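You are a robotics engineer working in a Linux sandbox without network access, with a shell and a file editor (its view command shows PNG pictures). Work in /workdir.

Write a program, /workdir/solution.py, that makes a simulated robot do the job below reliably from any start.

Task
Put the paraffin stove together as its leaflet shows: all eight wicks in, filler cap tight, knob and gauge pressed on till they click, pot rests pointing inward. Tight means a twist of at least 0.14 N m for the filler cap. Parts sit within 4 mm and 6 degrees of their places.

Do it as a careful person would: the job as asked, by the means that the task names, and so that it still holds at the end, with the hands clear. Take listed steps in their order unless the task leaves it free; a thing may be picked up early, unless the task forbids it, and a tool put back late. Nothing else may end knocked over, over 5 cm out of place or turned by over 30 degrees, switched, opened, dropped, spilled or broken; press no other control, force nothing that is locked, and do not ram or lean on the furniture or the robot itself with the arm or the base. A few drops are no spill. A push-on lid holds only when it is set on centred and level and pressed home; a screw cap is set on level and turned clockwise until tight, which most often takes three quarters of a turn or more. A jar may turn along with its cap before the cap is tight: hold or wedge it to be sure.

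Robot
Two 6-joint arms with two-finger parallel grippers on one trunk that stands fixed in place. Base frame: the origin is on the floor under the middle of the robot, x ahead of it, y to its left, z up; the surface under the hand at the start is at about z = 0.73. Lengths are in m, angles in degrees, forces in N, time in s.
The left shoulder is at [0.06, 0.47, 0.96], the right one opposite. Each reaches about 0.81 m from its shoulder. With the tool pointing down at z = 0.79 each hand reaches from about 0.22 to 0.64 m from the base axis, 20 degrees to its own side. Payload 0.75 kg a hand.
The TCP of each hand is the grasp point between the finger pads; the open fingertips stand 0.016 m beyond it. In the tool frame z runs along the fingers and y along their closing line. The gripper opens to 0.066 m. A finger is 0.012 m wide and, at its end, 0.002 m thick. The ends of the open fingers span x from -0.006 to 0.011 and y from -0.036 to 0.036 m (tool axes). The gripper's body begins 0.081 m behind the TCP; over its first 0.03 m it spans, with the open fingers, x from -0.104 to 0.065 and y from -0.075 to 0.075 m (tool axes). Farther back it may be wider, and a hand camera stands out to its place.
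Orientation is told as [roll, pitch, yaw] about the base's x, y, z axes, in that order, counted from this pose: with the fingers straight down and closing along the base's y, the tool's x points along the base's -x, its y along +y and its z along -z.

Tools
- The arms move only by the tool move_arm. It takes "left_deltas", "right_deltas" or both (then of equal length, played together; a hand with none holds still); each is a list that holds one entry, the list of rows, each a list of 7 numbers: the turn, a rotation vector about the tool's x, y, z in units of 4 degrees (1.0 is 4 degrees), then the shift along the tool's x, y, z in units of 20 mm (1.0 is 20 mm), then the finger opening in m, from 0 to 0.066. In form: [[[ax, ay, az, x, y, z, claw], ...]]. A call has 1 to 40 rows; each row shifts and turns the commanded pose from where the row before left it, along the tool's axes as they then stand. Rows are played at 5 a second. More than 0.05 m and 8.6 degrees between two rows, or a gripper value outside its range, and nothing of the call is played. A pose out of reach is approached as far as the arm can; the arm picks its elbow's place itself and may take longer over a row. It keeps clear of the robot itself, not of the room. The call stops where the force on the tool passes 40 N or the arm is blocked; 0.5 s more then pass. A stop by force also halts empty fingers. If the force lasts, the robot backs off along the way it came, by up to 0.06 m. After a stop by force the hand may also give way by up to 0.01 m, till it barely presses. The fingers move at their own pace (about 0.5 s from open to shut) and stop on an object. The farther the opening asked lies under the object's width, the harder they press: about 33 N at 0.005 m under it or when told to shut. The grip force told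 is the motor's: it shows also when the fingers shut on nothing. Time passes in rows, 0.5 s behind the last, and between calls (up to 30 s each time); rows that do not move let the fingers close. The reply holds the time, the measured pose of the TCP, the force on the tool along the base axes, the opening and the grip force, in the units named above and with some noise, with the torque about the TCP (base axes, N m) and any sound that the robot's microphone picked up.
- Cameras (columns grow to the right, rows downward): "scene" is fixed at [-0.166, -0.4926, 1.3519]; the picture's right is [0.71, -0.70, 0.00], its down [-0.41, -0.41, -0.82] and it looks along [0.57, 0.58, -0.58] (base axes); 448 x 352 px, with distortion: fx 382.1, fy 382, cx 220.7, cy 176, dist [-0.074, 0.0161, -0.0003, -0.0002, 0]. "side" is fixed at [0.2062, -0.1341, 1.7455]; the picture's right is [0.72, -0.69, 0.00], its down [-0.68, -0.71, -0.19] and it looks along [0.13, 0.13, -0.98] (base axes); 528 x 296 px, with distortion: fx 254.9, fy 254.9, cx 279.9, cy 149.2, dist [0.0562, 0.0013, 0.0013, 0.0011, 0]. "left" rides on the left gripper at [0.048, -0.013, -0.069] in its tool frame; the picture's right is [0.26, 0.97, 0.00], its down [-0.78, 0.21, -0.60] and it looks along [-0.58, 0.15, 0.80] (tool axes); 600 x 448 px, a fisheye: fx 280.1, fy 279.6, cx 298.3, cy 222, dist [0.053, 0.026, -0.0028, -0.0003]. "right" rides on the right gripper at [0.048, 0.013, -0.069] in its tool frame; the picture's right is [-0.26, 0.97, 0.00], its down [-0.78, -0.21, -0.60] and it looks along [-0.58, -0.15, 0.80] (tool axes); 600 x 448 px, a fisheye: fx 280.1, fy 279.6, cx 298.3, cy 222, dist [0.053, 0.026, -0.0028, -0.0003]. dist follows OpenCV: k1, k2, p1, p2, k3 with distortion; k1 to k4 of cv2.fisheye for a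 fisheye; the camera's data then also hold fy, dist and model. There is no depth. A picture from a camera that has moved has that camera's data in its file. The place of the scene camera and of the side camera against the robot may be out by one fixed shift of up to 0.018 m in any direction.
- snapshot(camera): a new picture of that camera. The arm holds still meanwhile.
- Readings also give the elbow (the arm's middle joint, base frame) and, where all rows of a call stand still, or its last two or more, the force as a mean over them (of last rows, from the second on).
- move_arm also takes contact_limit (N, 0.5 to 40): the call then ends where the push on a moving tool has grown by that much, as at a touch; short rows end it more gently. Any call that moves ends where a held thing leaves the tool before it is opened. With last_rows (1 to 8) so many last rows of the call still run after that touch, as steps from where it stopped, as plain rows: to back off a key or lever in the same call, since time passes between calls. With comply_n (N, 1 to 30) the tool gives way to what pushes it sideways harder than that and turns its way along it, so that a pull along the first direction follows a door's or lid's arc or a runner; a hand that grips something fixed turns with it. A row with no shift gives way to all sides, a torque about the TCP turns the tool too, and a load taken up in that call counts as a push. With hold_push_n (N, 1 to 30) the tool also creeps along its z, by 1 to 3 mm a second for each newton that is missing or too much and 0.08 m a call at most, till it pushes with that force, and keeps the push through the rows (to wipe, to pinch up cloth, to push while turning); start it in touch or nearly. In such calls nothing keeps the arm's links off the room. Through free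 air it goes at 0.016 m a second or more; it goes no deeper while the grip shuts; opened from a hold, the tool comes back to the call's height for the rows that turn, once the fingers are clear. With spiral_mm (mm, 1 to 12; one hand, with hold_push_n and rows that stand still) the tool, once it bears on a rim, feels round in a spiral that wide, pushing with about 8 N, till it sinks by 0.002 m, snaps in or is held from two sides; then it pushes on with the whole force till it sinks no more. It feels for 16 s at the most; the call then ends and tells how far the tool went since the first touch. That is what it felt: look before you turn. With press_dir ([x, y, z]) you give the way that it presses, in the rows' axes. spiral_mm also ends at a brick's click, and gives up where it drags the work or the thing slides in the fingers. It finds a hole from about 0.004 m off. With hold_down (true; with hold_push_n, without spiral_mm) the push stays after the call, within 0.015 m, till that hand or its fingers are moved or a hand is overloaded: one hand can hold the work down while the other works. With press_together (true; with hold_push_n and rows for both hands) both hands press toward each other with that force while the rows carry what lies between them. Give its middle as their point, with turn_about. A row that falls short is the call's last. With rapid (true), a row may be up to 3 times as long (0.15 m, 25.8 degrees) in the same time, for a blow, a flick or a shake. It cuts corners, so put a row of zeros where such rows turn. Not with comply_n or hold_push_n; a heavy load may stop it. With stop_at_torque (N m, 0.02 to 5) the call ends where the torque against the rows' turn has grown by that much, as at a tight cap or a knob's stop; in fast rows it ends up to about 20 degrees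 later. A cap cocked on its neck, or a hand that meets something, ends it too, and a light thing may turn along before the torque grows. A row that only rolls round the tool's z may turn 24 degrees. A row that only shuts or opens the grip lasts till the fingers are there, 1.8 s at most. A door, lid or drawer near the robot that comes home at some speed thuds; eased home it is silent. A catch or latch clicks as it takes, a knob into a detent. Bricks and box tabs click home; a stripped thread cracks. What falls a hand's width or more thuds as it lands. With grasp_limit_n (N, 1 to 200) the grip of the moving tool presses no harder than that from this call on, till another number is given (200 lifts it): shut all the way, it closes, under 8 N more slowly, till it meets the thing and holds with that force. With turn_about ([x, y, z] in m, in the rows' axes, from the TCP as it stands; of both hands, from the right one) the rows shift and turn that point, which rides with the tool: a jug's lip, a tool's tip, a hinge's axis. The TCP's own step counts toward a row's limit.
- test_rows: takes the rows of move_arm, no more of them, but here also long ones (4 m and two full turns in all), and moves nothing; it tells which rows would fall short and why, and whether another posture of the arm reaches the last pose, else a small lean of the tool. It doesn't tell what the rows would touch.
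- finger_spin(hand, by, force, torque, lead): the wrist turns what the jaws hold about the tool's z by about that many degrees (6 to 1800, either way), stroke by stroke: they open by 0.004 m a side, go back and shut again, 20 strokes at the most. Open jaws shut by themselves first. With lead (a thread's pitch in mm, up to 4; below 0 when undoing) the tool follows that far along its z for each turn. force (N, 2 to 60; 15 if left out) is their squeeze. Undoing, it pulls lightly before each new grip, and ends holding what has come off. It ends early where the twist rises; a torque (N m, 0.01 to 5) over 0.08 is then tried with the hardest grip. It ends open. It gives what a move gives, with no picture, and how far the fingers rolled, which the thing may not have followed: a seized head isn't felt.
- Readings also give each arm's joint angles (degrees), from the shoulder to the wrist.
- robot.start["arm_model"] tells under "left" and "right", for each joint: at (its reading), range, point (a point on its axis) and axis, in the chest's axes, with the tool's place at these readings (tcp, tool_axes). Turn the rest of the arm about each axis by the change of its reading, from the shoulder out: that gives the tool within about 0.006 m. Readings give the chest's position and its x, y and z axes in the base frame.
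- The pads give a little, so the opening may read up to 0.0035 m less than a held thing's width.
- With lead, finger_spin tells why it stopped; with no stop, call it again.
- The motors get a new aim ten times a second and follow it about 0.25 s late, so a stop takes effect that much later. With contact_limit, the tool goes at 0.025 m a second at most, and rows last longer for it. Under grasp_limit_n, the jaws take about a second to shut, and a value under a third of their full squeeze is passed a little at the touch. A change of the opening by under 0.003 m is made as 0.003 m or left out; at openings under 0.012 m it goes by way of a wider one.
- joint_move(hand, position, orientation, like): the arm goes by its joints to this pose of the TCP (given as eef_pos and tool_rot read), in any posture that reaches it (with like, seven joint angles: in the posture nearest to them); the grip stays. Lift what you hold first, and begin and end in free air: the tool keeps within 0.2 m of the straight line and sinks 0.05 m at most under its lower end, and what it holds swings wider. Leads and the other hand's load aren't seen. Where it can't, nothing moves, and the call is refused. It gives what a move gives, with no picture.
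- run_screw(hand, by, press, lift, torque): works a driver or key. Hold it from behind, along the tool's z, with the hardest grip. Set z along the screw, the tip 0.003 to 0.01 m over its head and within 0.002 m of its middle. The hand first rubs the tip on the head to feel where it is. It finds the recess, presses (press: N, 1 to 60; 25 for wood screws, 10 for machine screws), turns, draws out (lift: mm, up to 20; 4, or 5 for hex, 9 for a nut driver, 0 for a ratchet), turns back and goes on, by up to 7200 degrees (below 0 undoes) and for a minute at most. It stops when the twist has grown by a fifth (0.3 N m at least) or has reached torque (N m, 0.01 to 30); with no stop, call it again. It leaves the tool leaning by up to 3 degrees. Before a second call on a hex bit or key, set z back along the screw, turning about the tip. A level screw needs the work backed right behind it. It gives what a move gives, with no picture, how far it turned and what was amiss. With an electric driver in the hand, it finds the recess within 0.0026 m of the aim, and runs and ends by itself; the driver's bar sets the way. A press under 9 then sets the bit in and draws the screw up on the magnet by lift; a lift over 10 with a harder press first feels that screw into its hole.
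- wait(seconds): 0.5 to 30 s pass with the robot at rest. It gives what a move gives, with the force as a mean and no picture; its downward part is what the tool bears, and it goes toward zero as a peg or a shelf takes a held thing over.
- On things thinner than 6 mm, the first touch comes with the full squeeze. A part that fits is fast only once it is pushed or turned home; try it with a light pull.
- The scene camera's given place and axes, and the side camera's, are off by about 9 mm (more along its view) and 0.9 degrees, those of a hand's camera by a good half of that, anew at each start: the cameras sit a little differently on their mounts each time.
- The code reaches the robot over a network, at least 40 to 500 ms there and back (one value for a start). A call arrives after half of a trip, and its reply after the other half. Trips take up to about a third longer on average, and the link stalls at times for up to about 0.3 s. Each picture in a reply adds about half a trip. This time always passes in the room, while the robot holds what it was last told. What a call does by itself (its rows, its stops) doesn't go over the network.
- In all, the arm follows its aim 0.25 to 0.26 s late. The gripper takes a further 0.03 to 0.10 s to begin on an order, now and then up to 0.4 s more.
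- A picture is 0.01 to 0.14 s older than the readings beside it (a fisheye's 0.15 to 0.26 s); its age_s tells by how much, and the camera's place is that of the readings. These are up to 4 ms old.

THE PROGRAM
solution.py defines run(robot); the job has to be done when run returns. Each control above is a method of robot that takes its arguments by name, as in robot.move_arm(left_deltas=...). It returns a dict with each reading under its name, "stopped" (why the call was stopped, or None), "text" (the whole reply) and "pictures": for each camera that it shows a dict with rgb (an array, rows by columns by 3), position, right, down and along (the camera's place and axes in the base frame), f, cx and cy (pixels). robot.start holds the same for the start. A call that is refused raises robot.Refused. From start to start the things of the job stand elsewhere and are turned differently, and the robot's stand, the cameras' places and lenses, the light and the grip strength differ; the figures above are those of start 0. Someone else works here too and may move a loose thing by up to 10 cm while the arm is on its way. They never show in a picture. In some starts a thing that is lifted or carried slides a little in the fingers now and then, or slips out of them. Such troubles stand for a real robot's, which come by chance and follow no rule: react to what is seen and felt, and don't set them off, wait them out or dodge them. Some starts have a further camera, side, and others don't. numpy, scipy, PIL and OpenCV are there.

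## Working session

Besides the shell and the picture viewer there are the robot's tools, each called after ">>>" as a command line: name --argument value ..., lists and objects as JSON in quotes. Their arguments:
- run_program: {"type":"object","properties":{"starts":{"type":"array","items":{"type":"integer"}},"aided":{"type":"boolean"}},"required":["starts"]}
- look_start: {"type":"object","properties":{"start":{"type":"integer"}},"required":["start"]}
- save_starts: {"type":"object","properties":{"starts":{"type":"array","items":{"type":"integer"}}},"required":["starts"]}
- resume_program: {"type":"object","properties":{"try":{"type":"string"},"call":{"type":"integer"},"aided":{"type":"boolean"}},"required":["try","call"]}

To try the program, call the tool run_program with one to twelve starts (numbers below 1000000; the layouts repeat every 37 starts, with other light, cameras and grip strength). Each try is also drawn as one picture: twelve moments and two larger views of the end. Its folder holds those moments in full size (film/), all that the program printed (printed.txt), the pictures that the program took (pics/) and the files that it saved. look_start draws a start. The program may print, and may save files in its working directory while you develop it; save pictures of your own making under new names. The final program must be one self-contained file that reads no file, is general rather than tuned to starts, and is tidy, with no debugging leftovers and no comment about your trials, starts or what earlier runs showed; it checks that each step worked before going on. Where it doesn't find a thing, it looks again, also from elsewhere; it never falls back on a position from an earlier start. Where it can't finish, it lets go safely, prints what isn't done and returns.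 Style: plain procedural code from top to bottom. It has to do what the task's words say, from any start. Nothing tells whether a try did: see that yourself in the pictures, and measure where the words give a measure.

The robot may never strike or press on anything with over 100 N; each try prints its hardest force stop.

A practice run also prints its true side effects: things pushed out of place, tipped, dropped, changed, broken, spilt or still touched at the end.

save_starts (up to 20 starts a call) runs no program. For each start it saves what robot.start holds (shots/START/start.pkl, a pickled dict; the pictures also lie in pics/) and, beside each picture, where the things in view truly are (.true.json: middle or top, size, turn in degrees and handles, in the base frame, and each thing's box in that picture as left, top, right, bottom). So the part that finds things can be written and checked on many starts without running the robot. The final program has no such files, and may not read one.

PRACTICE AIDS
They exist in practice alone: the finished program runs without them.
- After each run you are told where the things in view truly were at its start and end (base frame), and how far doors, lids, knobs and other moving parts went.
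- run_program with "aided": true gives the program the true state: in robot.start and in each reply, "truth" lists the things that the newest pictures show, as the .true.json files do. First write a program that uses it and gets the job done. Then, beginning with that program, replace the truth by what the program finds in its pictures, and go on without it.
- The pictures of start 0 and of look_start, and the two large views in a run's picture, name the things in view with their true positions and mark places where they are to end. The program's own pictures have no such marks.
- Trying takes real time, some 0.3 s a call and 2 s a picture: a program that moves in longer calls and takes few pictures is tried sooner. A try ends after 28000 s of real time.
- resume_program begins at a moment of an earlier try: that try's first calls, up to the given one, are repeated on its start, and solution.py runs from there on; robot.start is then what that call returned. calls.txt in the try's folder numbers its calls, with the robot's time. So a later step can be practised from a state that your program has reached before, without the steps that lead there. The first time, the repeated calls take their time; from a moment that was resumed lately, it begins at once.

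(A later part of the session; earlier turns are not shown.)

```bash
cd /workdir; cat src/80_tank.py src/90_job.py
```

```text
# ---------------------------------------------------------------- bringing the tank within reach of both hands

def tank_gaps(centres, spheres):
    """How far these spheres would be from the tank's side with its middle at each of these places."""
    body = [solid(pose(world.tank[:3, :3]), -1, 2, 0.045, (0.057, 0.057))]
    return gaps(spheres - np.pad(centres[..., None, :], [(0, 0)] * centres.ndim + [(0, 2)]), body)[..., 0]


def awkwardness(centres):
    """What it costs in reach to work with the tank's middle at these places."""
    left, right = (length(centres - SHOULDER[hand][:2]) for hand in HANDS)
    neck = np.minimum(*(length(centres + world.tank[:2, :3] @ NECK - SHOULDER[hand][:2]) for hand in HANDS))
    beyond = np.maximum([left - 0.54, right - 0.58], 0)
    return (0.3 * beyond + np.array([[16], [8]]) * beyond ** 2).sum(axis=0) + 10 * np.maximum(neck - 0.565, 0)


def along(corners):
    """Places along paths that are given by their corners."""
    shares = np.linspace(0, 1, 9)[1:, None]
    return np.concatenate([corners[:, k, None] + shares * (corners[:, k + 1, None] - corners[:, k, None]) for k in (0, 1)], axis=1)


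def loose_parts():
    return [part for part in world.parts if part.hole is None]


def in_the_way(places):
    """Which of the loose parts the tank would come too near on a path through these places."""
    feet = np.array([[*part.pose[:3, 3], radius_of(part.kind)] for part in loose_parts()]).reshape(-1, 4)
    return tank_gaps(places, feet).min(axis=-2) < np.minimum(tank_gaps(world.tank[:2, 3], feet) - 0.001, 0.018)


def plan_haul():
    """The corners of the best way for the tank: perhaps a leg to the side, then one toward the robot."""
    start, yaw = world.tank[:2, 3], heading(world.tank[:, 0])
    side, near = (np.array([turn("z", bearing + wrap(yaw - bearing, 90) + off)[:2, 0] for off in offs])
                  for bearing, offs in ((90, (-20, 0, 20)), (180, range(-24, 25, 4))))
    side = [way for way in np.concatenate([side, -side]) if plan_pull(0.04 * way, *loose_parts()).cost < np.inf]
    firsts = [[0, 0]] + [way * distance for way in side for distance in (0.04, 0.07, 0.1, 0.13)]
    seconds = np.concatenate([[[0, 0]]] + [near * distance for distance in np.arange(0.03, 0.26, 0.01)])
    legs = np.array([[[0, 0], first, second] for first in firsts for second in seconds])
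    corners = start + np.cumsum(legs, axis=1)
    costs = awkwardness(corners[:, 2]) + (0.05 * length(legs) + [0, 0.05, 0.01] * (length(legs) > 0)).sum(axis=1)
    costs[(corners[:, 2, 0] < min(world.low[0] + 0.09, start[0])) | (corners[:, :, 1].max(axis=1) > world.high[1] - 0.1)] = np.inf
    border = np.concatenate([np.linspace(a, b, 9) for a, b in (([-1, -1], [-1, 1]), ([-1, 1], [1, 1]), ([1, 1], [1, -1]), ([1, -1], [-1, -1]))])
    fixed = with_radius(np.concatenate([apply(pose(turn("z", np.degrees(rack[2])), [*rack[:2], TABLE]), with_radius(border * rack[3:5]))
                                        for rack in rack_solids()[:2]]))
    wanted = np.minimum(tank_gaps(start, fixed) - 0.003, 0.014)
    best = (costs[0], corners[0])
    for batch in np.array_split(np.argsort(costs), 40):
        if costs[batch[0]] < best[0]:
            places = along(corners[batch])
            total = costs[batch] + 0.015 * in_the_way(places).sum(axis=1)
            total[(tank_gaps(places, fixed) < wanted).any(axis=(1, 2))] = np.inf
            best = min(best, (total.min(), corners[batch[total.argmin()]]), key=lambda each: each[0])
    return best[1]


def free_spots(part, tank_places):
    """Places on the table for a part, clear of all else, with how much room each has."""
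    radius = radius_of(part.kind)
    spots = world.spots[(world.spots[:, :2] > world.low + radius).all(axis=1) & (world.spots[:, 0] < world.back - radius - 0.05)]
    spots, rows = with_radius(spots + [0, 0, 0.01], radius), np.concatenate([solids(part), world.fences])
    rows[:, 6:8] = 1.0, TABLE
    room = np.minimum(gaps(spots, rows).min(axis=1), tank_gaps(tank_places, spots).min(axis=0) - 0.01)
    return spots[room > 0.01, :2], room[room > 0.01]


def cheapest_apart(spots, costs, count):
    """Stations on the table at the cheapest of these spots that lie well apart."""
    chosen = []
    for spot in spots[np.argsort(costs)]:
        if len(chosen) < count and all(length(spot - other) > 0.035 for other in chosen):
            chosen.append(spot)
    return [on_table(pose(place=(*spot, TABLE))) for spot in chosen]


def park(part, tank_places):
    """Sets a part aside, out of the tank's way."""
    spots, room = free_spots(part, tank_places)
    reach = np.minimum(length(spots - SHOULDER["left"][:2]), length(spots - SHOULDER["right"][:2]) + 0.06)
    costs = 2 * np.maximum(reach - 0.5, 0) + 0.2 * length(spots - part.pose[:2, 3]) + 6 * np.maximum(0.05 - room, 0)
    for station in cheapest_apart(spots, costs, 40):
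        way = plan_ways(part, [station])[0]
        if way.cost < np.inf:
            return hop(part, way)
    raise Trouble("there is no room to set the %s aside" % part.kind)


def plan_pull(shift, *left_out):
    """The hand and the hold on one of the tank's sockets to slide it by a shift, as if these parts were not there."""
    best = Record(cost=np.inf)
    for socket in SOCKETS:
        ahead = unit(world.tank[:2, :3] @ socket) @ unit(shift)
        for hand, (bearing, lean) in [(hand, way) for hand in HANDS for way in grid([0, 180, 135, -135, 45, -45], range(0, 66, 8))]:
            hold = hold_at(socket - [0, 0, 0.028], heading(socket) + bearing, lean, 0.018, 3.0 * (ahead < 0) + 6.0 * (bearing % 90 > 0))
            cost = hold.cost if abs(ahead) > 0.8 else np.inf
            for share, back in ((0, 0), (0, 0.06), (1, 0), (1, 0.06)):
                if cost < best.cost:
                    tank = shifted(world.tank, *share * shift)
                    joints = joints_for(hand, backed(tank @ hold.tool, back))
                    cost += strain(joints) / 3
                    if cost < best.cost and clearance(hand, joints, hold.opening, solids(*left_out, tank=tank)) < 0.002:
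                        cost = np.inf
            if cost < best.cost:
                best = Record(cost=cost, hand=hand, hold=hold)
    return best


def pull_tank(shift):
    """Slides the tank a little way by one of its sockets, taking some of its weight."""
    plan = plan_pull(shift)
    if plan.cost == np.inf:
        raise Trouble("no hand can get hold of the tank")
    hand, hold = plan.hand, plan.hold
    LOG("pull", hand, world.tank[:2, 3], shift, hold.point, "lean %.0f" % np.degrees(np.arccos(-hold.tool[2, 2])))  #dev
    travel(hand, backed(world.tank @ hold.tool, 0.06), hold.opening)
    if not check_tank([snap(hand)]):
        raise Trouble("the tank is not where it was")
    tool = world.tank @ hold.tool
    close_in(hand, tool, 0.037)
    set_grip(hand, 0)
    held = inverse(tool_now(hand)) @ world.tank
    slide(hand, shifted(tool, *shift + 0.008 * unit(shift), 0.005), step=0.006, free=False)
    LOG("   pulled", (tool_now(hand) - tool)[:3, 3] * 1000, arms[hand].force, arms[hand].width)  #dev
    slide(hand, tool_now(hand), free=False)
    move_tank(upright(tool_now(hand) @ held))
    set_grip(hand, hold.opening + 0.006)
    slide(hand, backed(tool_now(hand), 0.06), step=0.01)
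    if not check_tank([snap(hand)], at_height(hold.point, 0)):
        raise Trouble("the tank is not where it was slid to")


def bring_tank():
    """Does the next thing toward having the tank within good reach; tells whether it is there."""
    corners = plan_haul()
    LOG("haul", corners.ravel())  #dev
    shifts = [shift for shift in np.diff(corners, axis=0) if length(shift) > 0]
    if not shifts:
        return True
    places = along(corners[None])[0]
    hindering = [part for part, hinders in zip(loose_parts(), in_the_way(places)) if hinders]
    if hindering:
        park(max(hindering, key=lambda part: radius_of(part.kind)), places)
    else:
        pull_tank(shifts[0] / np.ceil(length(shifts[0]) / 0.085))
    return False


# ---------------------------------------------------------------- the job

def lay_out_seats():
    """The stations on the tank, in the leaflet's order."""
    def seat(kind, place, height, mouth, clear, play=0.0007, yaw=0.0, tilt=0.0):
        frame = world.tank @ pose(turn("z", yaw), at_height(place, height))
        return Record(kind=kind, pose=frame, depth=mouth - height, rise=clear - height, play=play, tilt=tilt, on_tank=True, misses=0)

    middle = (0, 0)
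    world.seats = ([seat("cap", NECK, 0.0645, NECK[2], NECK[2]), seat("gauge", GAUGE_SPINDLE, DECK, 0.068, 0.068),
                    seat("knob", KNOB_SPINDLE, DECK, 0.068, 0.068)]
                   + [seat("wick", tube, DECK, tube[2], 0.118) for tube in TUBES]
                   + [seat("inner sleeve", middle, PLATE, 0.1, 0.118, 0.002), seat("outer sleeve", middle, PLATE, 0.1, 0.167, 0.002),
                      seat("heat shield", middle, PLATE, RIM, 0.167, 0.002),
                      seat("flame spreader", middle, 0.157, 0.1663, 0.181, 0.002)]
                   + [seat("pot rest", socket, DECK, socket[2], socket[2] + 0.015, 0.001, heading(-socket), 0.8) for socket in SOCKETS])


def plan_screwing():
    """The hand and the bearing of its fingers, midway through a stroke, for turning the filler cap."""
    def cost(hand, bearing):
        return sum(strain(joints_for(hand, on_cap(bearing + swing, 0.07))) for swing in (-35, 0, 35))

    options = [(cost(hand, heading(NECK) + flip) + flip / 180, hand, heading(NECK) + flip) for hand in HANDS for flip in (0, 180)]
    if min(options)[0] == np.inf:
        raise Trouble("no hand reaches the filler cap upright")
    return min(options)[1:]


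def on_cap(bearing, height):
    return world.tank @ hold_at(at_height(NECK, height), bearing, 0, 0).tool


def twist(hand, bearing, height, swings, **options):
    reply = slide(hand, *[on_cap(bearing + swing, height) for swing in swings], free=False, **options)
    LOG("   twist %.0f w %.4f" % (swing_of(hand, bearing), arms[hand].width), reply[hand + "_ft_torque"], SOUND(reply)[:30])  #dev
    return reply


def swing_of(hand, bearing):
    return heading((inverse(on_cap(bearing, 0)) @ tool_now(hand))[:, 0]) * -1


def screw_cap(part):
    """Turns the cap in short strokes, for the burner's rim leaves no room for long ones; tells whether it got tight."""
    hand, bearing = plan_screwing()
    height, torque, torques = 0.076, 0.0, [0.0]
    travel(hand, backed(on_cap(bearing + 35, height), 0.045), 0.044)
    if not check_tank([snap(hand)]):
        raise Trouble("the tank is not where it was")
    close_in(hand, on_cap(bearing + 35, height + 0.001), 0.02)
    for _ in range(24):
        set_grip(hand, 0)
        if not 0.028 < arms[hand].width < 0.035:
            raise Trouble("the fingers missed the cap")
        reply = twist(hand, bearing, height, range(30, -36, -5), stop_at_torque=0.3)
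        if reply["stopped"]:
            set_grip(hand, 0.041)
            twist(hand, bearing, height, [20])
            set_grip(hand, 0)
            for swing in range(15, -26, -4):
                torque = twist(hand, bearing, height, [swing])[hand + "_ft_torque"][2] - np.median(torques)
                if torque > 0.33:
                    break
        else:
            torques.append(reply[hand + "_ft_torque"][2])
        set_grip(hand, 0.041)
        if torque > 0.2:
            break
        height = max(height - 0.0008, 0.068)
        twist(hand, bearing, height + 0.001, [0, 35])
    anchor(hand)
    twist(hand, bearing, height, [0])
    slide(hand, backed(on_cap(bearing, height), 0.06), step=0.01)
    part.hole.pose = world.tank @ pose(place=at_height(NECK, 0.057))
    views = [snap(hand)]
    check_tank(views)
    return (check_seat(part, views) or inspect(hand, part)) and torque > 0.2


def free_for(part, holes):
    """The holes that can take a part; a pot rest's bar needs room in the rack, too."""
    holes = [hole for hole in holes if hole.kind == part.kind and all(other is part for other in occupants(hole))]
    return [hole for hole in holes if hole.on_tank or part.kind != "pot rest"
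            or gaps(with_radius(apply(hole.pose, SPINE[8:]), 0.012), solids(part)).min() > 0]


def lying_spots(part, flat=True):
    """Free places to lay a fallen part again, flat or as it leans and turned any way; a pot rest may go on the empty wick rack."""
    skin, rows = corners_of(part.kind), np.concatenate([solids(part), world.fences])
    side = pose(turn("x", np.copysign(90, part.pose[2, 1])) if flat else part.pose[:3, :3]) @ pose(place=-skin.mean(axis=0))
    side = shifted(side, z=-apply(side, skin)[:, 2].min())
    spots = sorted(world.spots[::5], key=lambda spot: length(spot - part.pose[:3, 3]))[:200]
    spots += [apply(world.racks["wick"], [0, 0, 0.026])] * 24 * (flat and part.kind == "pot rest")
    frames = [pose(turn("z", 105 * k), spot) @ side for k, spot in enumerate(spots)]
    return [on_table(frame) for frame in frames for points in [apply(frame, skin)]
            if (points[:, :2] > world.low).all() and gaps(with_radius(points + [0, 0, 0.009], 0.008), rows).min() > 0]


def relay_spots(part):
    """Free places on the table to change the hand or the hold: some that both hands reach, and some near the part."""
    flat = lying_spots(part) if lying(part.pose) else []
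    if part.kind in RACKS:
        return flat
    spots, room = free_spots(part, world.tank[None, :2, 3])
    reaches, cramped = [length(spots - SHOULDER[hand][:2]) for hand in HANDS], 3 * np.maximum(0.04 - room, 0)
    return (flat[:60] + cheapest_apart(spots, np.max(reaches, axis=0) + cramped, 10)
            + cheapest_apart(spots, length(spots - part.pose[:2, 3]) + 0.7 * np.min(reaches, axis=0) + cramped, 12))


def next_way(part):
    """The way for a part to the free seat of its kind that is hardest to get to."""
    seats = free_for(part, world.seats)
    ways = plan_ways(part, seats)
    if max(way.cost for way in ways) > 11:
        ways = plan_ways(part, seats + free_for(part, world.holes) + relay_spots(part))[:len(seats)]
    if not any(way.goal is part.goal for way in ways):
        part.goal = max(ways, key=lambda way: (way.cost < np.inf, way.cost)).goal
    return next(way for way in ways if way.goal is part.goal)


def choose_top(part):
    """A sleeve is alike at both ends: of one that lies, takes that end for the top by which it is handier to stand it up."""
    first, cost = part.pose, next_way(part).cost
    part.pose = pivoted(first, turn("x", 180), [0, 0, height_of(part.kind) / 2])
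    if next_way(part).cost > cost:
        part.pose = first


def make_room(part):
    """Sets aside a loose part that keeps the hands from another one."""
    for other in sorted(loose_parts(), key=lambda other: length(other.pose[:3, 3] - part.pose[:3, 3])):
        if other is not part:
            other.held = True
            helps = next_way(part).cost < np.inf
            other.held = False
            if helps:
                return park(other, np.array([world.tank[:2, 3], part.pose[:2, 3]]))
    raise Trouble("no hand can take the %s to its place" % part.kind)


def drag(part):
    """Takes a fallen pot rest wherever a hand gets at it and lays it down at a handier place."""
    def cost(hand, hold, station, margin):
        return best_stance(hand, part.kind, hold, station, rows, margin)[0]

    rows, stations = solids(part), lying_spots(part) + lying_spots(part, False)
    ways = [Record(cost=cost(hand, hold, station_of(part), False) + hold.cost + 3 * part.mishaps.count((hand, -number, False)),
                   hand=hand, hold=hold, number=-number) for hand in HANDS for number, hold in enumerate(rough_holds(part), 1)]
    for way in sorted([way for way in ways if way.cost < np.inf], key=lambda way: way.cost)[:12]:
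        costs = [cost(way.hand, way.hold, station, True) + 10 * length(apply(station.pose, SPINE[11])[:2] - SHOULDER[way.hand][:2])
                 + 3 * (1 - abs(station.pose[2, 1])) + 3 * (length(apply(station.pose - part.pose, SPINE)).max() < 0.05) for station in stations]
        if min(costs, default=np.inf) < np.inf:
            way.goal = way.station = stations[np.argmin(costs)]
            if not hop(part, way):
                raise Trouble("the pot rest does not lie as it was laid")
            return
    raise Trouble("no hand gets at the fallen pot rest")


def mount(parts):
    """Does the next thing toward having one more of these parts fast in its seat, a fallen one last; tells whether it is."""
    part = min([part for part in parts if not part.fitted] or parts,
               key=lambda part: (part is not world.wanted) - 2 * (not lying(part.pose)) + length(part.pose[:3, 3] - SHOULDER["right"]))
    if part.kind == "cap" and part.fitted:
        part.fitted = screw_cap(part)
        return part.fitted
    if not part.fitted:
        if lying(part.pose) and part.kind not in RACKS:
            choose_top(part)
        way = next_way(part)
        if way.cost == np.inf and lying(part.pose) and part.kind == "pot rest":
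            drag(part)
        elif way.cost == np.inf:
            make_room(part)
        else:
            part.fitted = hop(part, way) and way.station is way.goal
    return part.fitted and part.kind != "cap"


def resting_place(hand):
    """The handiest free station for a hand's load as it is held; a slender part needs a hole to stay upright."""
    part = arms[hand].load
    stations = [on_table(part.pose if lying(part.pose) else upright(part.pose))] * (part.hole is None) + relay_spots(part)
    if part.kind in RACKS:
        stations += free_for(part, world.holes + world.seats)
    return min(stations, key=lambda station: best_stance(hand, part.kind, as_held(hand), station, solids(), False)[0]
               + 3 * station.on_tank + 20 * station.misses + 35 * (part.kind in RACKS and not station.depth))


def clear_hand(hand):
    """After a mishap: puts back what a hand still holds and takes the hand out of the way."""
    arm = arms[hand]
    anchor(hand)
    part = arm.load
    if part and gripping(hand):
        slide(hand, shifted(tool_now(hand), z=0.02), free=False)
        put(hand, resting_place(hand))
    elif part:
        part.held, part.fallen, arm.load = False, True, None
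    if tool_now(hand)[2, 3] < 0.97:
        set_grip(hand, max(arm.grip, arm.width + 0.009))
        slide(hand, backed(tool_now(hand), 0.03), free=False)
    go_home(hand)


def find_tank(views):
    if not check_tank(seeing(views, apply(world.tank, [0, 0, RIM]), 6)):
        match, frame = spot_tank(views, *WORKSPACE, heading(world.tank[:, 0]) + np.arange(-45, 46, 3))
        LOG("again: tank %.2f" % match, to_vector(inverse(world.tank) @ frame)[2:5] * [1, 1e3, 1e3])  #dev
        if match < 0.2:
            raise Trouble("the tank is not in sight")
        move_tank(frame)
        check_tank(seeing(views, apply(frame, [0, 0, RIM]), 6))


def find_racks(views):
    """Looks for a rack where none of the parts in it shows at its place any more."""
    for kind, rack in world.racks.items():
        parts = [part for part in world.parts if part.kind == kind and part.hole and not part.hole.on_tank and not part.fallen]
        if parts and 2 * sum(check_part(part, seeing(views, top_of(kind, part.pose))) for part in parts) < len(parts):
            swing, holes = 30 * (len(parts) > 1), np.array([part.hole.place for part in parts])
            match, frame = spot_rack(kind, views, rack[:3, 3], 0.12, heading(rack[:, 0]) + np.arange(-swing, swing + 1, 3), holes)
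            LOG("again: %s %.2f" % (kind, match), to_vector(inverse(rack) @ frame)[2:5] * [1, 1e3, 1e3])  #dev
            if match > 0.35:
                move_rack(kind, frame)


def find_slender(part, views):
    """Looks for a wick or pot rest where it was, in the free holes, and for a pot rest also lying about."""
    holes = free_for(part, world.holes + world.seats)
    guesses = [(part.hole, part.pose)] + [(hole, at_rest(hole, hole.pose)) for hole in holes if hole is not part.hole]
    if part.kind == "pot rest":
        part.fallen = True
        guesses += [(None, frame) for frame in [part.pose] + spot_fallen(part, views)]
    fits = [fit_standing(part, hole, seeing(views, top_of(part.kind, frame), 5), frame) for hole, frame in guesses]
    if any(fits):
        part.pose = max(filter(None, fits), key=lambda fit: fit.share).pose
        near = [hole for hole in holes if length(apply(part.pose - hole.pose, [0, 0, hole.depth])[:2]) < 0.007 and not lying(part.pose)]
        part.hole = max(near, key=lambda hole: hole.pose[:3, 0] @ part.pose[:3, 0], default=None)
        LOG("again:", part.kind, part.pose[:3, 3], part.pose[:3, 2], part.hole is not None)  #dev


def fit_best(part, views, guesses, least):
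    """Puts a loose part at the best fit near these poses; tells whether one was good enough."""
    fits = [fit_standing(part, None, seeing(views, top_of(part.kind, frame), 5), frame) for frame in guesses if frame is not None]
    fits = [fit for fit in fits if fit and fit.share > least]
    if fits:
        part.pose = max(fits, key=lambda fit: fit.share).pose
        LOG("again:", part.kind, part.pose[:3, 3], part.pose[:3, 2], [round(fit.share, 2) for fit in fits])  #dev
    return bool(fits)


def find_round(part, views):
    """Looks for a round part where it was and then all over; for the wanted one also farther off, and for a sleeve on its side."""
    if part.hole and check_part(part, seeing(views, top_of(part.kind, part.pose))):
        return
    part.hole, wanted = None, part is world.wanted
    for area in [(part.pose[:3, 3], 0.13), WORKSPACE] + [TABLE_TOP] * wanted:
        views = views + (look_aside() if area is TABLE_TOP else [])
        if fit_best(part, views, [spot_round(part.kind, views, *area)], 0.5):
            return
        if wanted and SHAPES[part.kind].hollow:
            part.fallen = True
            if fit_best(part, views, spot_tipped(part.kind, views, *area), 0.58):
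                return
    LOG("again:", part.kind, None)  #dev


def find_again(views):
    """Notes anew where the tank, the racks and the parts that are not yet fitted stand."""
    find_tank(views)
    find_racks(views)
    for part in world.parts:
        if part is world.wanted and part.kind in RACKS and not part.fitted:
            find_slender(part, views)
            if lying(part.pose):
                find_slender(part, views + views_round("right" if part.pose[1, 3] < 0 else "left", part))
        if not part.fitted and part.kind not in RACKS:
            find_round(part, views)


def persist(step, *arguments):
    """Repeats a step until it tells that it is done; after a mishap the hands are cleared and all is looked for again."""
    mishaps, upset = 0, False
    for _ in range(30):
        try:
            if upset:
                for hand in HANDS:
                    clear_hand(hand)
                find_again(look_round([0, 90, -90, 45][(mishaps - 1) % 4]))
            upset = False
            for hand in HANDS:
                anchor(hand)
            if step(*arguments):
                return
        except (Trouble, world.robot.Refused) as trouble:
            LOG("TROUBLE", trouble)  #dev
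            CHECKPOINT("trouble")  #dev
            mishaps, upset = mishaps + 1, True
            if mishaps > 7:
                raise
    raise Trouble("a step keeps failing")


def survey():
    """Calibrates the arms and finds all the parts, looking again from elsewhere where that fails."""
    for roll in (0, 90, -90):
        try:
            views = calibrate(roll)
            try:
                return find_parts(views)
            except Trouble as trouble:
                LOG("TROUBLE", trouble)  #dev
                return find_parts(look_round(roll or 45))
        except Trouble as trouble:
            LOG("TROUBLE", trouble)  #dev
            last = trouble
    raise last


def assemble():
    survey()
    lay_out_seats()
    CHECKPOINT("surveyed")  #dev
    persist(bring_tank)
    for seat in world.seats:
        CHECKPOINT(seat.kind)  #dev
        persist(mount, [part for part in world.parts if part.kind == seat.kind])


def run(robot):
    set_up_arms(robot)
    try:
        assemble()
    except (Trouble, robot.Refused) as trouble:
        print("Gave up: %s." % trouble)
    for hand in HANDS * 3:
        try:
            clear_hand(hand)
        except (Trouble, robot.Refused) as trouble:
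            print("While clearing the hands: %s." % trouble)
    undone = [part.kind for part in world.parts if not part.fitted] if world.parts else ["all parts"]
    print("Not fitted: %s." % ", ".join(undone) if undone else "The stove is put together.")
```

```bash
cd /workdir; cat src/45_survey.py src/50_motion.py
```

```text
# ---------------------------------------------------------------- looking round

SURVEY = [(0.52, 0.30, 12), (0.42, 0.30, 0), (0.29, 0.28, 0), (0.29, 0.04, 0), (0.39, 0.05, 8), (0.46, 0.08, 20)]
WORKSPACE = ([0.47, 0.0], [0.26, 0.42])
TABLE_TOP = ([0.5, 0.0], [0.3, 0.85])


def survey_poses(hand, roll):
    return [pose(leaning(0, lean, SIDE[hand] * roll / 3), [x, -SIDE[hand] * y, 1.02]) for x, y, lean in SURVEY]


def viewing_pose(hand, point, distance, roll, swing, lean):
    """A reachable pose, well above the table, with a point in the free part of the picture; or None."""
    bearing = heading(point - SHOULDER[hand])
    for share, farther, more in grid([1, 0.6, 0.2], [0, 0.04, 0.09, 0.14], np.arange(0, 60 - lean, 3)):
        axes = turn("z", bearing + share * swing) @ turn("y", -lean - more) @ turn("z", -share * swing) @ DOWN @ turn("z", roll)
        tool = pose(axes, point - axes @ ((distance + farther) * np.array([-0.2, 0, 0.98]) + arms[hand].mount[:3, 3]))
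        joints = joints_for(hand, tool)
        if joints is not None and joints[2] > 32 and tool[2, 3] > 0.95 and tool[0, 3] < 0.56:
            return tool
    return None


def glance(hand, tool):
    """Takes a picture from a pose high above everything."""
    follow(hand, [joints_for(hand, tool)], grip=OPEN)
    return snap(hand)


def learn_camera(hand):
    """Finds a camera's place on its hand, and its rough colours, from the fingers against the wall."""
    arm = arms[hand]
    for lean in (50, 60, 40):
        views = [glance(hand, pose(leaning(0, lean), [0.42, -SIDE[hand] * 0.25, 1.08]))]
        set_grip(hand, 0.04)
        views.append(snap(hand))
        arm.grey = 0.6 * np.median(views[0].rgb[views[0].free > 0], axis=0)
        if fit_fingers(hand, [refresh(view) for view in views]):
            return
    raise Trouble("the %s camera does not make out its fingers" % hand)


def calibrate(roll):
    """Looks over the table and round the tank with each hand, and fits the arms to what was seen. Returns the views."""
    views, sights = [], []
    follow("right", [joints_for("right", home("right"))])
    for hand in HANDS:
        learn_camera(hand)
        views += [glance(hand, tool) for tool in survey_poses(hand, roll)]
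        sights += sight_tank([view for view in views if view.hand == hand], [0.52, 0.05], 0.24)
        if not sights:
            raise Trouble("the tank is not in sight")
        middle = at_height(np.median([(view.camera @ view.sight.pose)[:3, 3] for view in sights], axis=0), TABLE + 0.1)
        tools = [viewing_pose(hand, middle, 0.24, *way) for way in ((-120, 0, 6), (-50, 60, 20), (0, 0, 30), (50, -60, 20), (120, 0, 6))]
        close = [glance(hand, tool) for tool in tools if tool is not None]
        views, sights = views + close, sights + sight_tank(close, middle, 0.08)
        follow(hand, [joints_for(hand, home(hand))])
    adjust_arms(sights)
    for hand in HANDS:
        arms[hand].grey = plate_grey([refresh(view) for view in sights if view.hand == hand])
    sights = [view for view in views if measure_tank(refresh(view), world.tank, [1, 1, 1, 0.003, 0.003, 0.003])]
    misses = adjust_arms(sights)
    LOG("calibration", misses.round(1), *[(arm.offset, arm.shift * 1000) for arm in arms.values()])  #dev
    if min(sum(view.hand == hand and miss < 5 for view, miss in zip(sights, misses)) for hand in HANDS) < 5:
        raise Trouble("the views of the tank disagree")
    return [refresh(view) for view in views]


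def look_round(roll):
    """Views of the whole table and of the wanted part's place; with a roll, more of them and with the hands turned by it."""
    views, places = [], [top_of(part.kind, part.pose) for part in [world.wanted] if part]
    for hand in HANDS:
        points = [*places, *grid([0.36, 0.58] if roll else [], [-SIDE[hand] * 0.24, -SIDE[hand] * 0.06], [TABLE + 0.03])]
        for tool in survey_poses(hand, roll) + [viewing_pose(hand, point, 0.3, SIDE[hand] * roll, 0, 0) for point in points]:
            if tool is not None:
                travel(hand, tool, OPEN)
                views.append(snap(hand))
    return views


def look_aside():
    """Views of the table to the left and to the right of the stove's parts."""
    views = []
    for hand in HANDS:
        for x, y, lean in ((0.3, 0.52, 0), (0.42, 0.5, 0), (0.52, 0.52, 15), (0.45, 0.64, 8), (0.3, 0.64, 0)):
            travel(hand, pose(leaning(0, lean), [x, -SIDE[hand] * y, 1.06]), OPEN)
            views.append(snap(hand))
    return views


def at_rest(station, frame):
    """How a part that was set upright into a station comes to lean there."""
    return pivoted(frame, turn("y", station.tilt), [0, 0, station.depth / 2])


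def by_posts(rack, views):
    """The bars of the pot rests also fit a rack that is turned round or one hole further on; their dark posts decide."""
    posts = np.concatenate([RACKS["pot rest"].holes + [0.003, 0, height] for height in (0.05, 0.07, 0.09)])
    ways = [rack @ pose(turn("z", yaw), (x, y, 0)) for yaw, x in ((0, 0), (180, 0.062)) for y in (0, -0.042, 0.042)]
    return min(ways, key=lambda way: sum(colour_at(views, apply(way, [post]))[0] for post in posts))


def find_parts(views):
    """Notes where each part and the two racks stand."""
    loose = {kind: spot_round(kind, views, *WORKSPACE) for kind in SHAPES if kind != "wick"}
    racks = {kind: spot_rack(kind, views, *WORKSPACE, range(0, 180, 3), rack.holes) for kind, rack in RACKS.items()}
    LOG("racks", [round(float(match), 2) for match, _ in racks.values()])  #dev
    missing = [kind for kind, frame in loose.items() if frame is None] + [kind for kind, (match, _) in racks.items() if match < 0.2]
    if missing:
        raise Trouble("not in sight: " + ", ".join(missing))
    world.racks = {"wick": racks["wick"][1], "pot rest": by_posts(racks["pot rest"][1], views)}
    world.holes = [Record(kind=kind, pose=world.racks[kind] @ pose(turn("z", spin), place), place=place, depth=rack.depth, rise=rack.rise,
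                          tilt=rack.tilt, play=0.0008, on_tank=False, misses=0)
                   for kind, spins in (("wick", [0]), ("pot rest", [0, 90, 180, 270]))
                   for rack in [RACKS[kind]] for spin in spins for place in rack.holes]
    standing = ([(kind, frame, None) for kind, frame in loose.items()]
                + [(hole.kind, at_rest(hole, hole.pose), hole) for hole in world.holes[:12]])
    world.parts = [Record(kind=kind, pose=frame, hole=hole, held=False, fitted=False, fallen=False, goal=None, mishaps=[])
                   for kind, frame, hole in standing]
    map_room(views)


def map_room(views):
    """Notes how far the parts spread, and fences off the leaflet behind them and other people's things at both sides."""
    skin = np.concatenate([apply(part.pose, corners_of(part.kind)) for part in world.parts])
    world.low, world.high = skin[:, :2].min(axis=0), skin[:, :2].max(axis=0)
    world.back = max(world.high[0] + 0.025, world.tank[0, 3] + 0.16)
    xs, ys, bare = np.arange(world.low[0], world.back - 0.05, CELL), world.high[1] + np.arange(0.04, 0.2, CELL), 0
    for low, high in ((-0.15, 0), (0.06, 0.12)):
        patch = grid(xs[:100:5], world.high[1] + np.linspace(low, high, 10), [TABLE])
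        colour = colour_at([view for view in views if view.hand == "left"], patch)
        bare = bare + mean_likeness(views, (colour, (1.2, 0.2, 0.25)), xs, ys, TABLE)
    left, right = ys[(ndimage.median_filter(bare, 7) < 0.45).any(axis=0)].min(initial=ys[-1]), world.low[1] - 0.05
    world.spots = grid(xs[::5], np.arange(world.low[1], left, 0.01), [TABLE])
    world.fences = [solid(pose(place=(x, y, TABLE)), 0, height, 0, (1, 1))
                    for x, y, height in ((world.back + 1, 0, 0.3), (0, left + 1, 0.065), (0, right - 1, 0.08), (0, right - 1.12, 0.16))]


# ---------------------------------------------------------------- keeping clear
# A solid is an upright block with rounded corners, or a ring; a hand and its load are sets of spheres.

FINGER_SECTIONS = np.array([[-81, -26, 26, 8, 30], [-48, -24, 28, 6, 26], [-25, -16, 17, 4, 20], [0, -7, 11.7, 1.5, 9],
                            [15.8, -1.6, 8.9, 0, 2.7]])
FINGER_POINTS = np.array([[x, out, z] for z in (15.8, 12, 8, 4, 0, -5, -10, -15, -20, -26, -33, -40, -48, -57, -66)
                          for section in [[np.interp(z, FINGER_SECTIONS[:, 0], column) for column in FINGER_SECTIONS.T[1:]]]
                          for x in np.linspace(*section[:2], 4) for out in section[2:]])
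BODY = np.array(grid([-17, 17], np.linspace(-68, 68, 9), [-88, -104], [9]).tolist() + [[0, y, -96, 16] for y in range(-60, 61, 24)]
                + [[-45, 0, -112, 32], [-76, -8, -112, 30], [-76, 8, -112, 30], [44, 0, -100, 22]]
                + [[0, 0, z, 42] for z in (-140, -170, -200)]) / 1000


def solid(frame, low, high, radius=0.0, half=(0, 0), middle=(0, 0, 0), wall=1.0):
    x, y, z = apply(frame, middle)
    return [x, y, np.radians(heading(frame[:, 0])), *half, radius, wall, z + low, z + high]


def tank_solids(tank):
    return ([solid(tank, 0, DECK, 0.045, (0.057, 0.057)), solid(tank, 0, PLATE, 0.0646),
             solid(tank, 0, RIM, 0.0646, wall=0.004), solid(tank, 0, 0.1, 0.0405), solid(tank, -0.02, 0, 0.0115, middle=NECK)]
            + [solid(tank, -0.04, 0, 0, (0.0085, 0.0085), socket) for socket in SOCKETS]
            + [solid(tank, -0.02, 0, 0.004, middle=spindle) for spindle in (KNOB_SPINDLE, GAUGE_SPINDLE)])


def rack_solids():
    """The bases of the two racks, and the pot rests' sleeves on theirs."""
    if not world.racks:
        return []
    wicks, rests = world.racks["wick"], world.racks["pot rest"]
    return [solid(wicks, 0, 0.026, 0, (0.036, 0.072)), solid(rests, 0, 0.016, 0, (0.05, 0.082), (0.027, 0, 0)),
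            solid(rests, 0, 0.044, 0, (0.009, 0.072))]


def part_solids(kind, frame):
    if kind == "pot rest" and lying(frame):
        return [solid(frame, -0.005, 0.005, 0.005, middle=point) for point in SPINE]
    if kind == "pot rest":
        return ([solid(frame, -0.023, 0.023, 0, (0.0055, 0.0045), (0, 0, z)) for z in (0.023, 0.069, 0.115)]
                + [solid(frame, -0.006, 0.006, 0, (0.0275, 0.005), (0.0225, 0, 0.143))])
    shape = SHAPES[kind]
    if lying(frame):
        level = pose(turn("z", heading(frame[:, 2])), apply(frame, [0, 0, shape.height / 2]))
        half = apply(inverse(level) @ frame, corners_of(kind)).max(axis=0)
        return [solid(level, -half[2], half[2], 0, half[:2])]
    if kind == "flame spreader":
        return [solid(frame, 0, shape.height, shape.radius), solid(frame, 0, 0.026, 0.0065)]
    return [solid(frame, 0, shape.height, shape.radius, wall=0.0025 if shape.hollow else 1.0)]


def solids(*left_out, tank=None):
    """The robot's own slab and all that stands on the table, but for these parts and a side fence that they have strayed to."""
    feet = np.array([[*part.pose[:3, 3], 0.03] for part in left_out]).reshape(-1, 4)
    rows = [fence for k, fence in enumerate(world.fences) if k == 0 or gaps(feet, [fence]).min(initial=1) > 0]
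    rows += [solid(pose(), 0, 0.84, 0, (0.18, 0.65))] + rack_solids() + tank_solids(world.tank if tank is None else tank)
    for part in world.parts:
        if not part.held and not any(part is other for other in left_out):
            rows += part_solids(part.kind, part.pose)
    return np.array(rows)


def gaps(spheres, rows):
    """How far each sphere is from each solid."""
    x, y, yaw, half_x, half_y, radius, wall, low, high = np.asarray(rows).T
    local = (spheres[..., :1] - x + 1j * (spheres[..., 1:2] - y)) * np.exp(-1j * yaw)
    across, along = np.abs(local.real) - half_x, np.abs(local.imag) - half_y
    flat = np.hypot(np.maximum(across, 0), np.maximum(along, 0)) + np.minimum(np.maximum(across, along), 0) - radius
    flat, up = np.maximum(flat, -flat - wall), np.maximum(low - spheres[..., 2:3], spheres[..., 2:3] - high)
    return np.hypot(np.maximum(flat, 0), np.maximum(up, 0)) + np.minimum(np.maximum(flat, up), 0) - spheres[..., 3:]


def with_radius(points, radius=0.0):
    return np.c_[points, np.full(len(points), radius)]


def corners_of(kind):
    """Points on a part's skin, in its own frame."""
    if kind == "pot rest":
        return np.concatenate([grid([-0.005, 0.005], [-0.005, 0.005], np.linspace(0, 0.148, 12)),
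                               grid(np.linspace(0.01, 0.05, 4), [-0.005, 0.005], [0.138, 0.148])])
    shape = SHAPES[kind]
    return np.concatenate([arc([0, 0, z], shape.radius, "any", int(6 + 400 * shape.radius))[:, :3]
                           for z in np.linspace(0, shape.height, 2 + int(shape.height / 0.025))])


def arm_spheres(hand, joints, opening, loaded):
    arm = arms[hand]
    tool, points, _ = linkage(hand, joints + arm.offset)
    tool = shifted(tool, *arm.shift)
    fingers = np.concatenate([on_finger(FINGER_POINTS, opening, side) for side in (-1, 1)])
    spheres = np.concatenate([with_radius(fingers), BODY, [[0.05, 0.013 * SIDE[hand], -0.078, 0.024]]])
    spheres[:, :3] = apply(tool, spheres[:, :3])
    load = apply(tool @ arm.held, corners_of(arm.load.kind)) if loaded and arm.load else np.zeros((0, 3))
    return np.concatenate([spheres, with_radius(np.linspace(spheres[-2, :3], points[2], 7), 0.042), with_radius(load)])


def arm_solids(hand, spare):
    """An arm and its load as they stand, with some room to spare."""
    arm, tool = arms[hand], tool_now(hand)
    spheres = np.concatenate([arm_spheres(hand, arm.joints, arm.width, False), with_radius([backed(tool, 0.04)[:3, 3]], 0.03)])
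    rows = [solid(pose(place=place), -radius, radius, radius) for *place, radius in spheres if radius > 0.015]
    rows += part_solids(arm.load.kind, tool @ arm.held) if arm.load else []
    return np.array(rows) + np.multiply([0, 0, 0, 0, 0, 1, 0, -1, 1], spare)


def clearance(hand, joints, opening, rows, loaded=False):
    """The least gap between an arm, with or without its load, and the solids or the table; the bulky parts need more."""
    spheres = arm_spheres(hand, joints, opening, loaded)
    lowest = spheres[:, 2] - spheres[:, 3]
    gap = np.minimum(gaps(spheres, rows[rows[:, 8] > lowest.min() - 0.04]).min(axis=1, initial=0.04), lowest - TABLE)
    return (gap - (spheres[:, 3] > 0) * np.clip(gap * 2 / 3, 0, 0.008)).min()


# ---------------------------------------------------------------- moving

def between(start, end, share):
    change = Rotation.from_matrix(start[:3, :3].T @ end[:3, :3]).as_rotvec()
    return pose(start[:3, :3] @ Rotation.from_rotvec(change * share).as_matrix(), start[:3, 3] + share * (end[:3, 3] - start[:3, 3]))


def backed(tool, distance):
    return tool @ pose(place=(0, 0, -distance))


def straight_path(hand, corners):
    """Joint angles along straight lines from where the tool is through these poses."""
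    path, start = [], tool_now(hand)
    for end in corners:
        count = 1 + int(length(end[:3, 3] - start[:3, 3]) / 0.02)
        path += [joints_for(hand, between(start, end, k / count)) for k in range(1, count + 1)]
        start = end
    if any(joints is None for joints in path):
        raise Trouble("the %s arm does not reach along its way" % hand)
    return path


def slide(hand, *corners, step=0.012, **options):
    return follow(hand, straight_path(hand, corners), step, **options)


def waypoints(hand, joints):
    """Joint angles with the tool turned as it is at these, but higher or to the side."""
    tool = true_tool(hand, joints)
    asides = [[0, 0]] + [distance * turn("z", bearing)[:2, 0] for distance in (0.05, 0.12, 0.2) for bearing in range(0, 360, 45)]
    tools = [shifted(tool, *aside, rise) for aside in asides for rise in (0, 0.04, 0.09, 0.15, 0.22)][1:]
    widest = max(abs(tool[1, 3]) + 0.01, 0.5)
    found = [joints_for(hand, tool) for tool in tools if tool[2, 3] < 1.16 and 0.19 < tool[0, 3] and abs(tool[1, 3]) < widest]
    return [other for other in found if other is not None and other[2] > min(joints[2], 30) - 2 and abs(other[5] - joints[5]) < 90]


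def route(hand, goal, opening):
    """The shortest way to these joint angles, by way of others, that keeps clear of everything."""
    nodes = [arms[hand].joints, goal]
    rows = np.concatenate([solids(), arm_solids(OTHER[hand], 0.025)])
    at_ends = np.minimum([clearance(hand, joints, opening, rows, True) for joints in nodes], 0.01) - 0.002
    ends = np.array([true_tool(hand, joints)[:3, 3] for joints in nodes])

    def lack_at(joints):
        wanted = min(0.025, *(at_ends + 0.2 * length(true_tool(hand, joints)[:3, 3] - ends)))
        return max(wanted - clearance(hand, joints, opening, rows, True), 0)

    def toll(start, end):
        lack = 0
        for joints in in_rows(hand, start, [end], 0.015):
            lack = max(lack, lack_at(joints))
            if lack > 0.012:
                return np.inf
        return 40 * lack

    if toll(*nodes) == 0:
        return [goal]
    nodes = np.array(nodes + [joints for end in nodes for joints in waypoints(hand, end) if lack_at(joints) == 0])
    places = np.array([np.r_[true_tool(hand, joints)[:3, 3] * [1, 1, 0.6], joints / 1000] for joints in nodes])
    costs, tried = length(places[:, None] - places) + 0.03, set()
    for _ in range(2000):
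        totals, onward = dijkstra(costs, indices=1, return_predecessors=True)
        if totals[0] == np.inf:
            break
        path = [0]
        while path[-1] != 1:
            path.append(onward[path[-1]])
        untried = [(a, b) for a, b in zip(path, path[1:]) if (a, b) not in tried]
        if not untried:
            LOG("   route", len(path) - 1, "legs", len(tried), "tried", "cost %.2f" % totals[0])  #dev
            return list(np.repeat(nodes[path[1:]], 2, axis=0))[:-1]
        for a, b in untried:
            tried.add((a, b))
            costs[a, b] = costs[b, a] = costs[a, b] + toll(nodes[a], nodes[b])
    raise Trouble("there is no clear way for the %s arm" % hand)


def home(hand):
    return pose(DOWN, [0.24, -SIDE[hand] * 0.40, 1.08])


def go_home(hand):
    if length(tool_now(hand)[:3, 3] - home(hand)[:3, 3]) > 0.05:
        follow(hand, route(hand, joints_for(hand, home(hand)), arms[hand].width))


def travel(hand, tool, grip=None, last=0.0):
    """Takes the other arm, if it is empty, out of the way and moves the tool to a pose; the last stretch is straight down."""
    if not arms[OTHER[hand]].load:
        go_home(OTHER[hand])
    goal, above = joints_for(hand, tool), joints_for(hand, shifted(tool, z=last))
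    if goal is None:
        raise Trouble("the %s arm does not reach its goal" % hand)
    opening = max(arms[hand].width, grip or 0)
    follow(hand, route(hand, goal if above is None else above, opening) + [goal], 0.02 if arms[hand].load else 0.035, grip)


def settle(hand, tool, points, tolerance, tries=6):
    """Moves straight to a pose until these points of the tool's frame are right, seen from above."""
    for attempt in range(tries):
        misses = apply(tool_now(hand), points) - apply(tool, points)
        LOG("   settle", attempt, misses[0] * 1000)  #dev
        if length(misses * [1, 1, 0.5]).max() < tolerance * (1 + 0.15 * attempt):
            return
        slide(hand, tool, step=0.008)


def joint_moves(hand, point):
    """How far a point of the tool shifts and how the tool turns, in a column for one degree of each joint."""
    tool, points, axes = linkage(hand, arms[hand].joints + arms[hand].offset)
    return np.c_[np.radians(np.cross(axes, apply(tool, point) - points)), axes].T


def press(hand, force):
    """Leans on what the fingers touch, straight down with about this force."""
    arm = arms[hand]
    torques = np.degrees((arm.force - [0, 0, force]) @ joint_moves(hand, PINCH)[:3])
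    return send(hand, in_rows(hand, arm.aim, [arm.aim + torques / STIFFNESS] * 4, 0.005))
```

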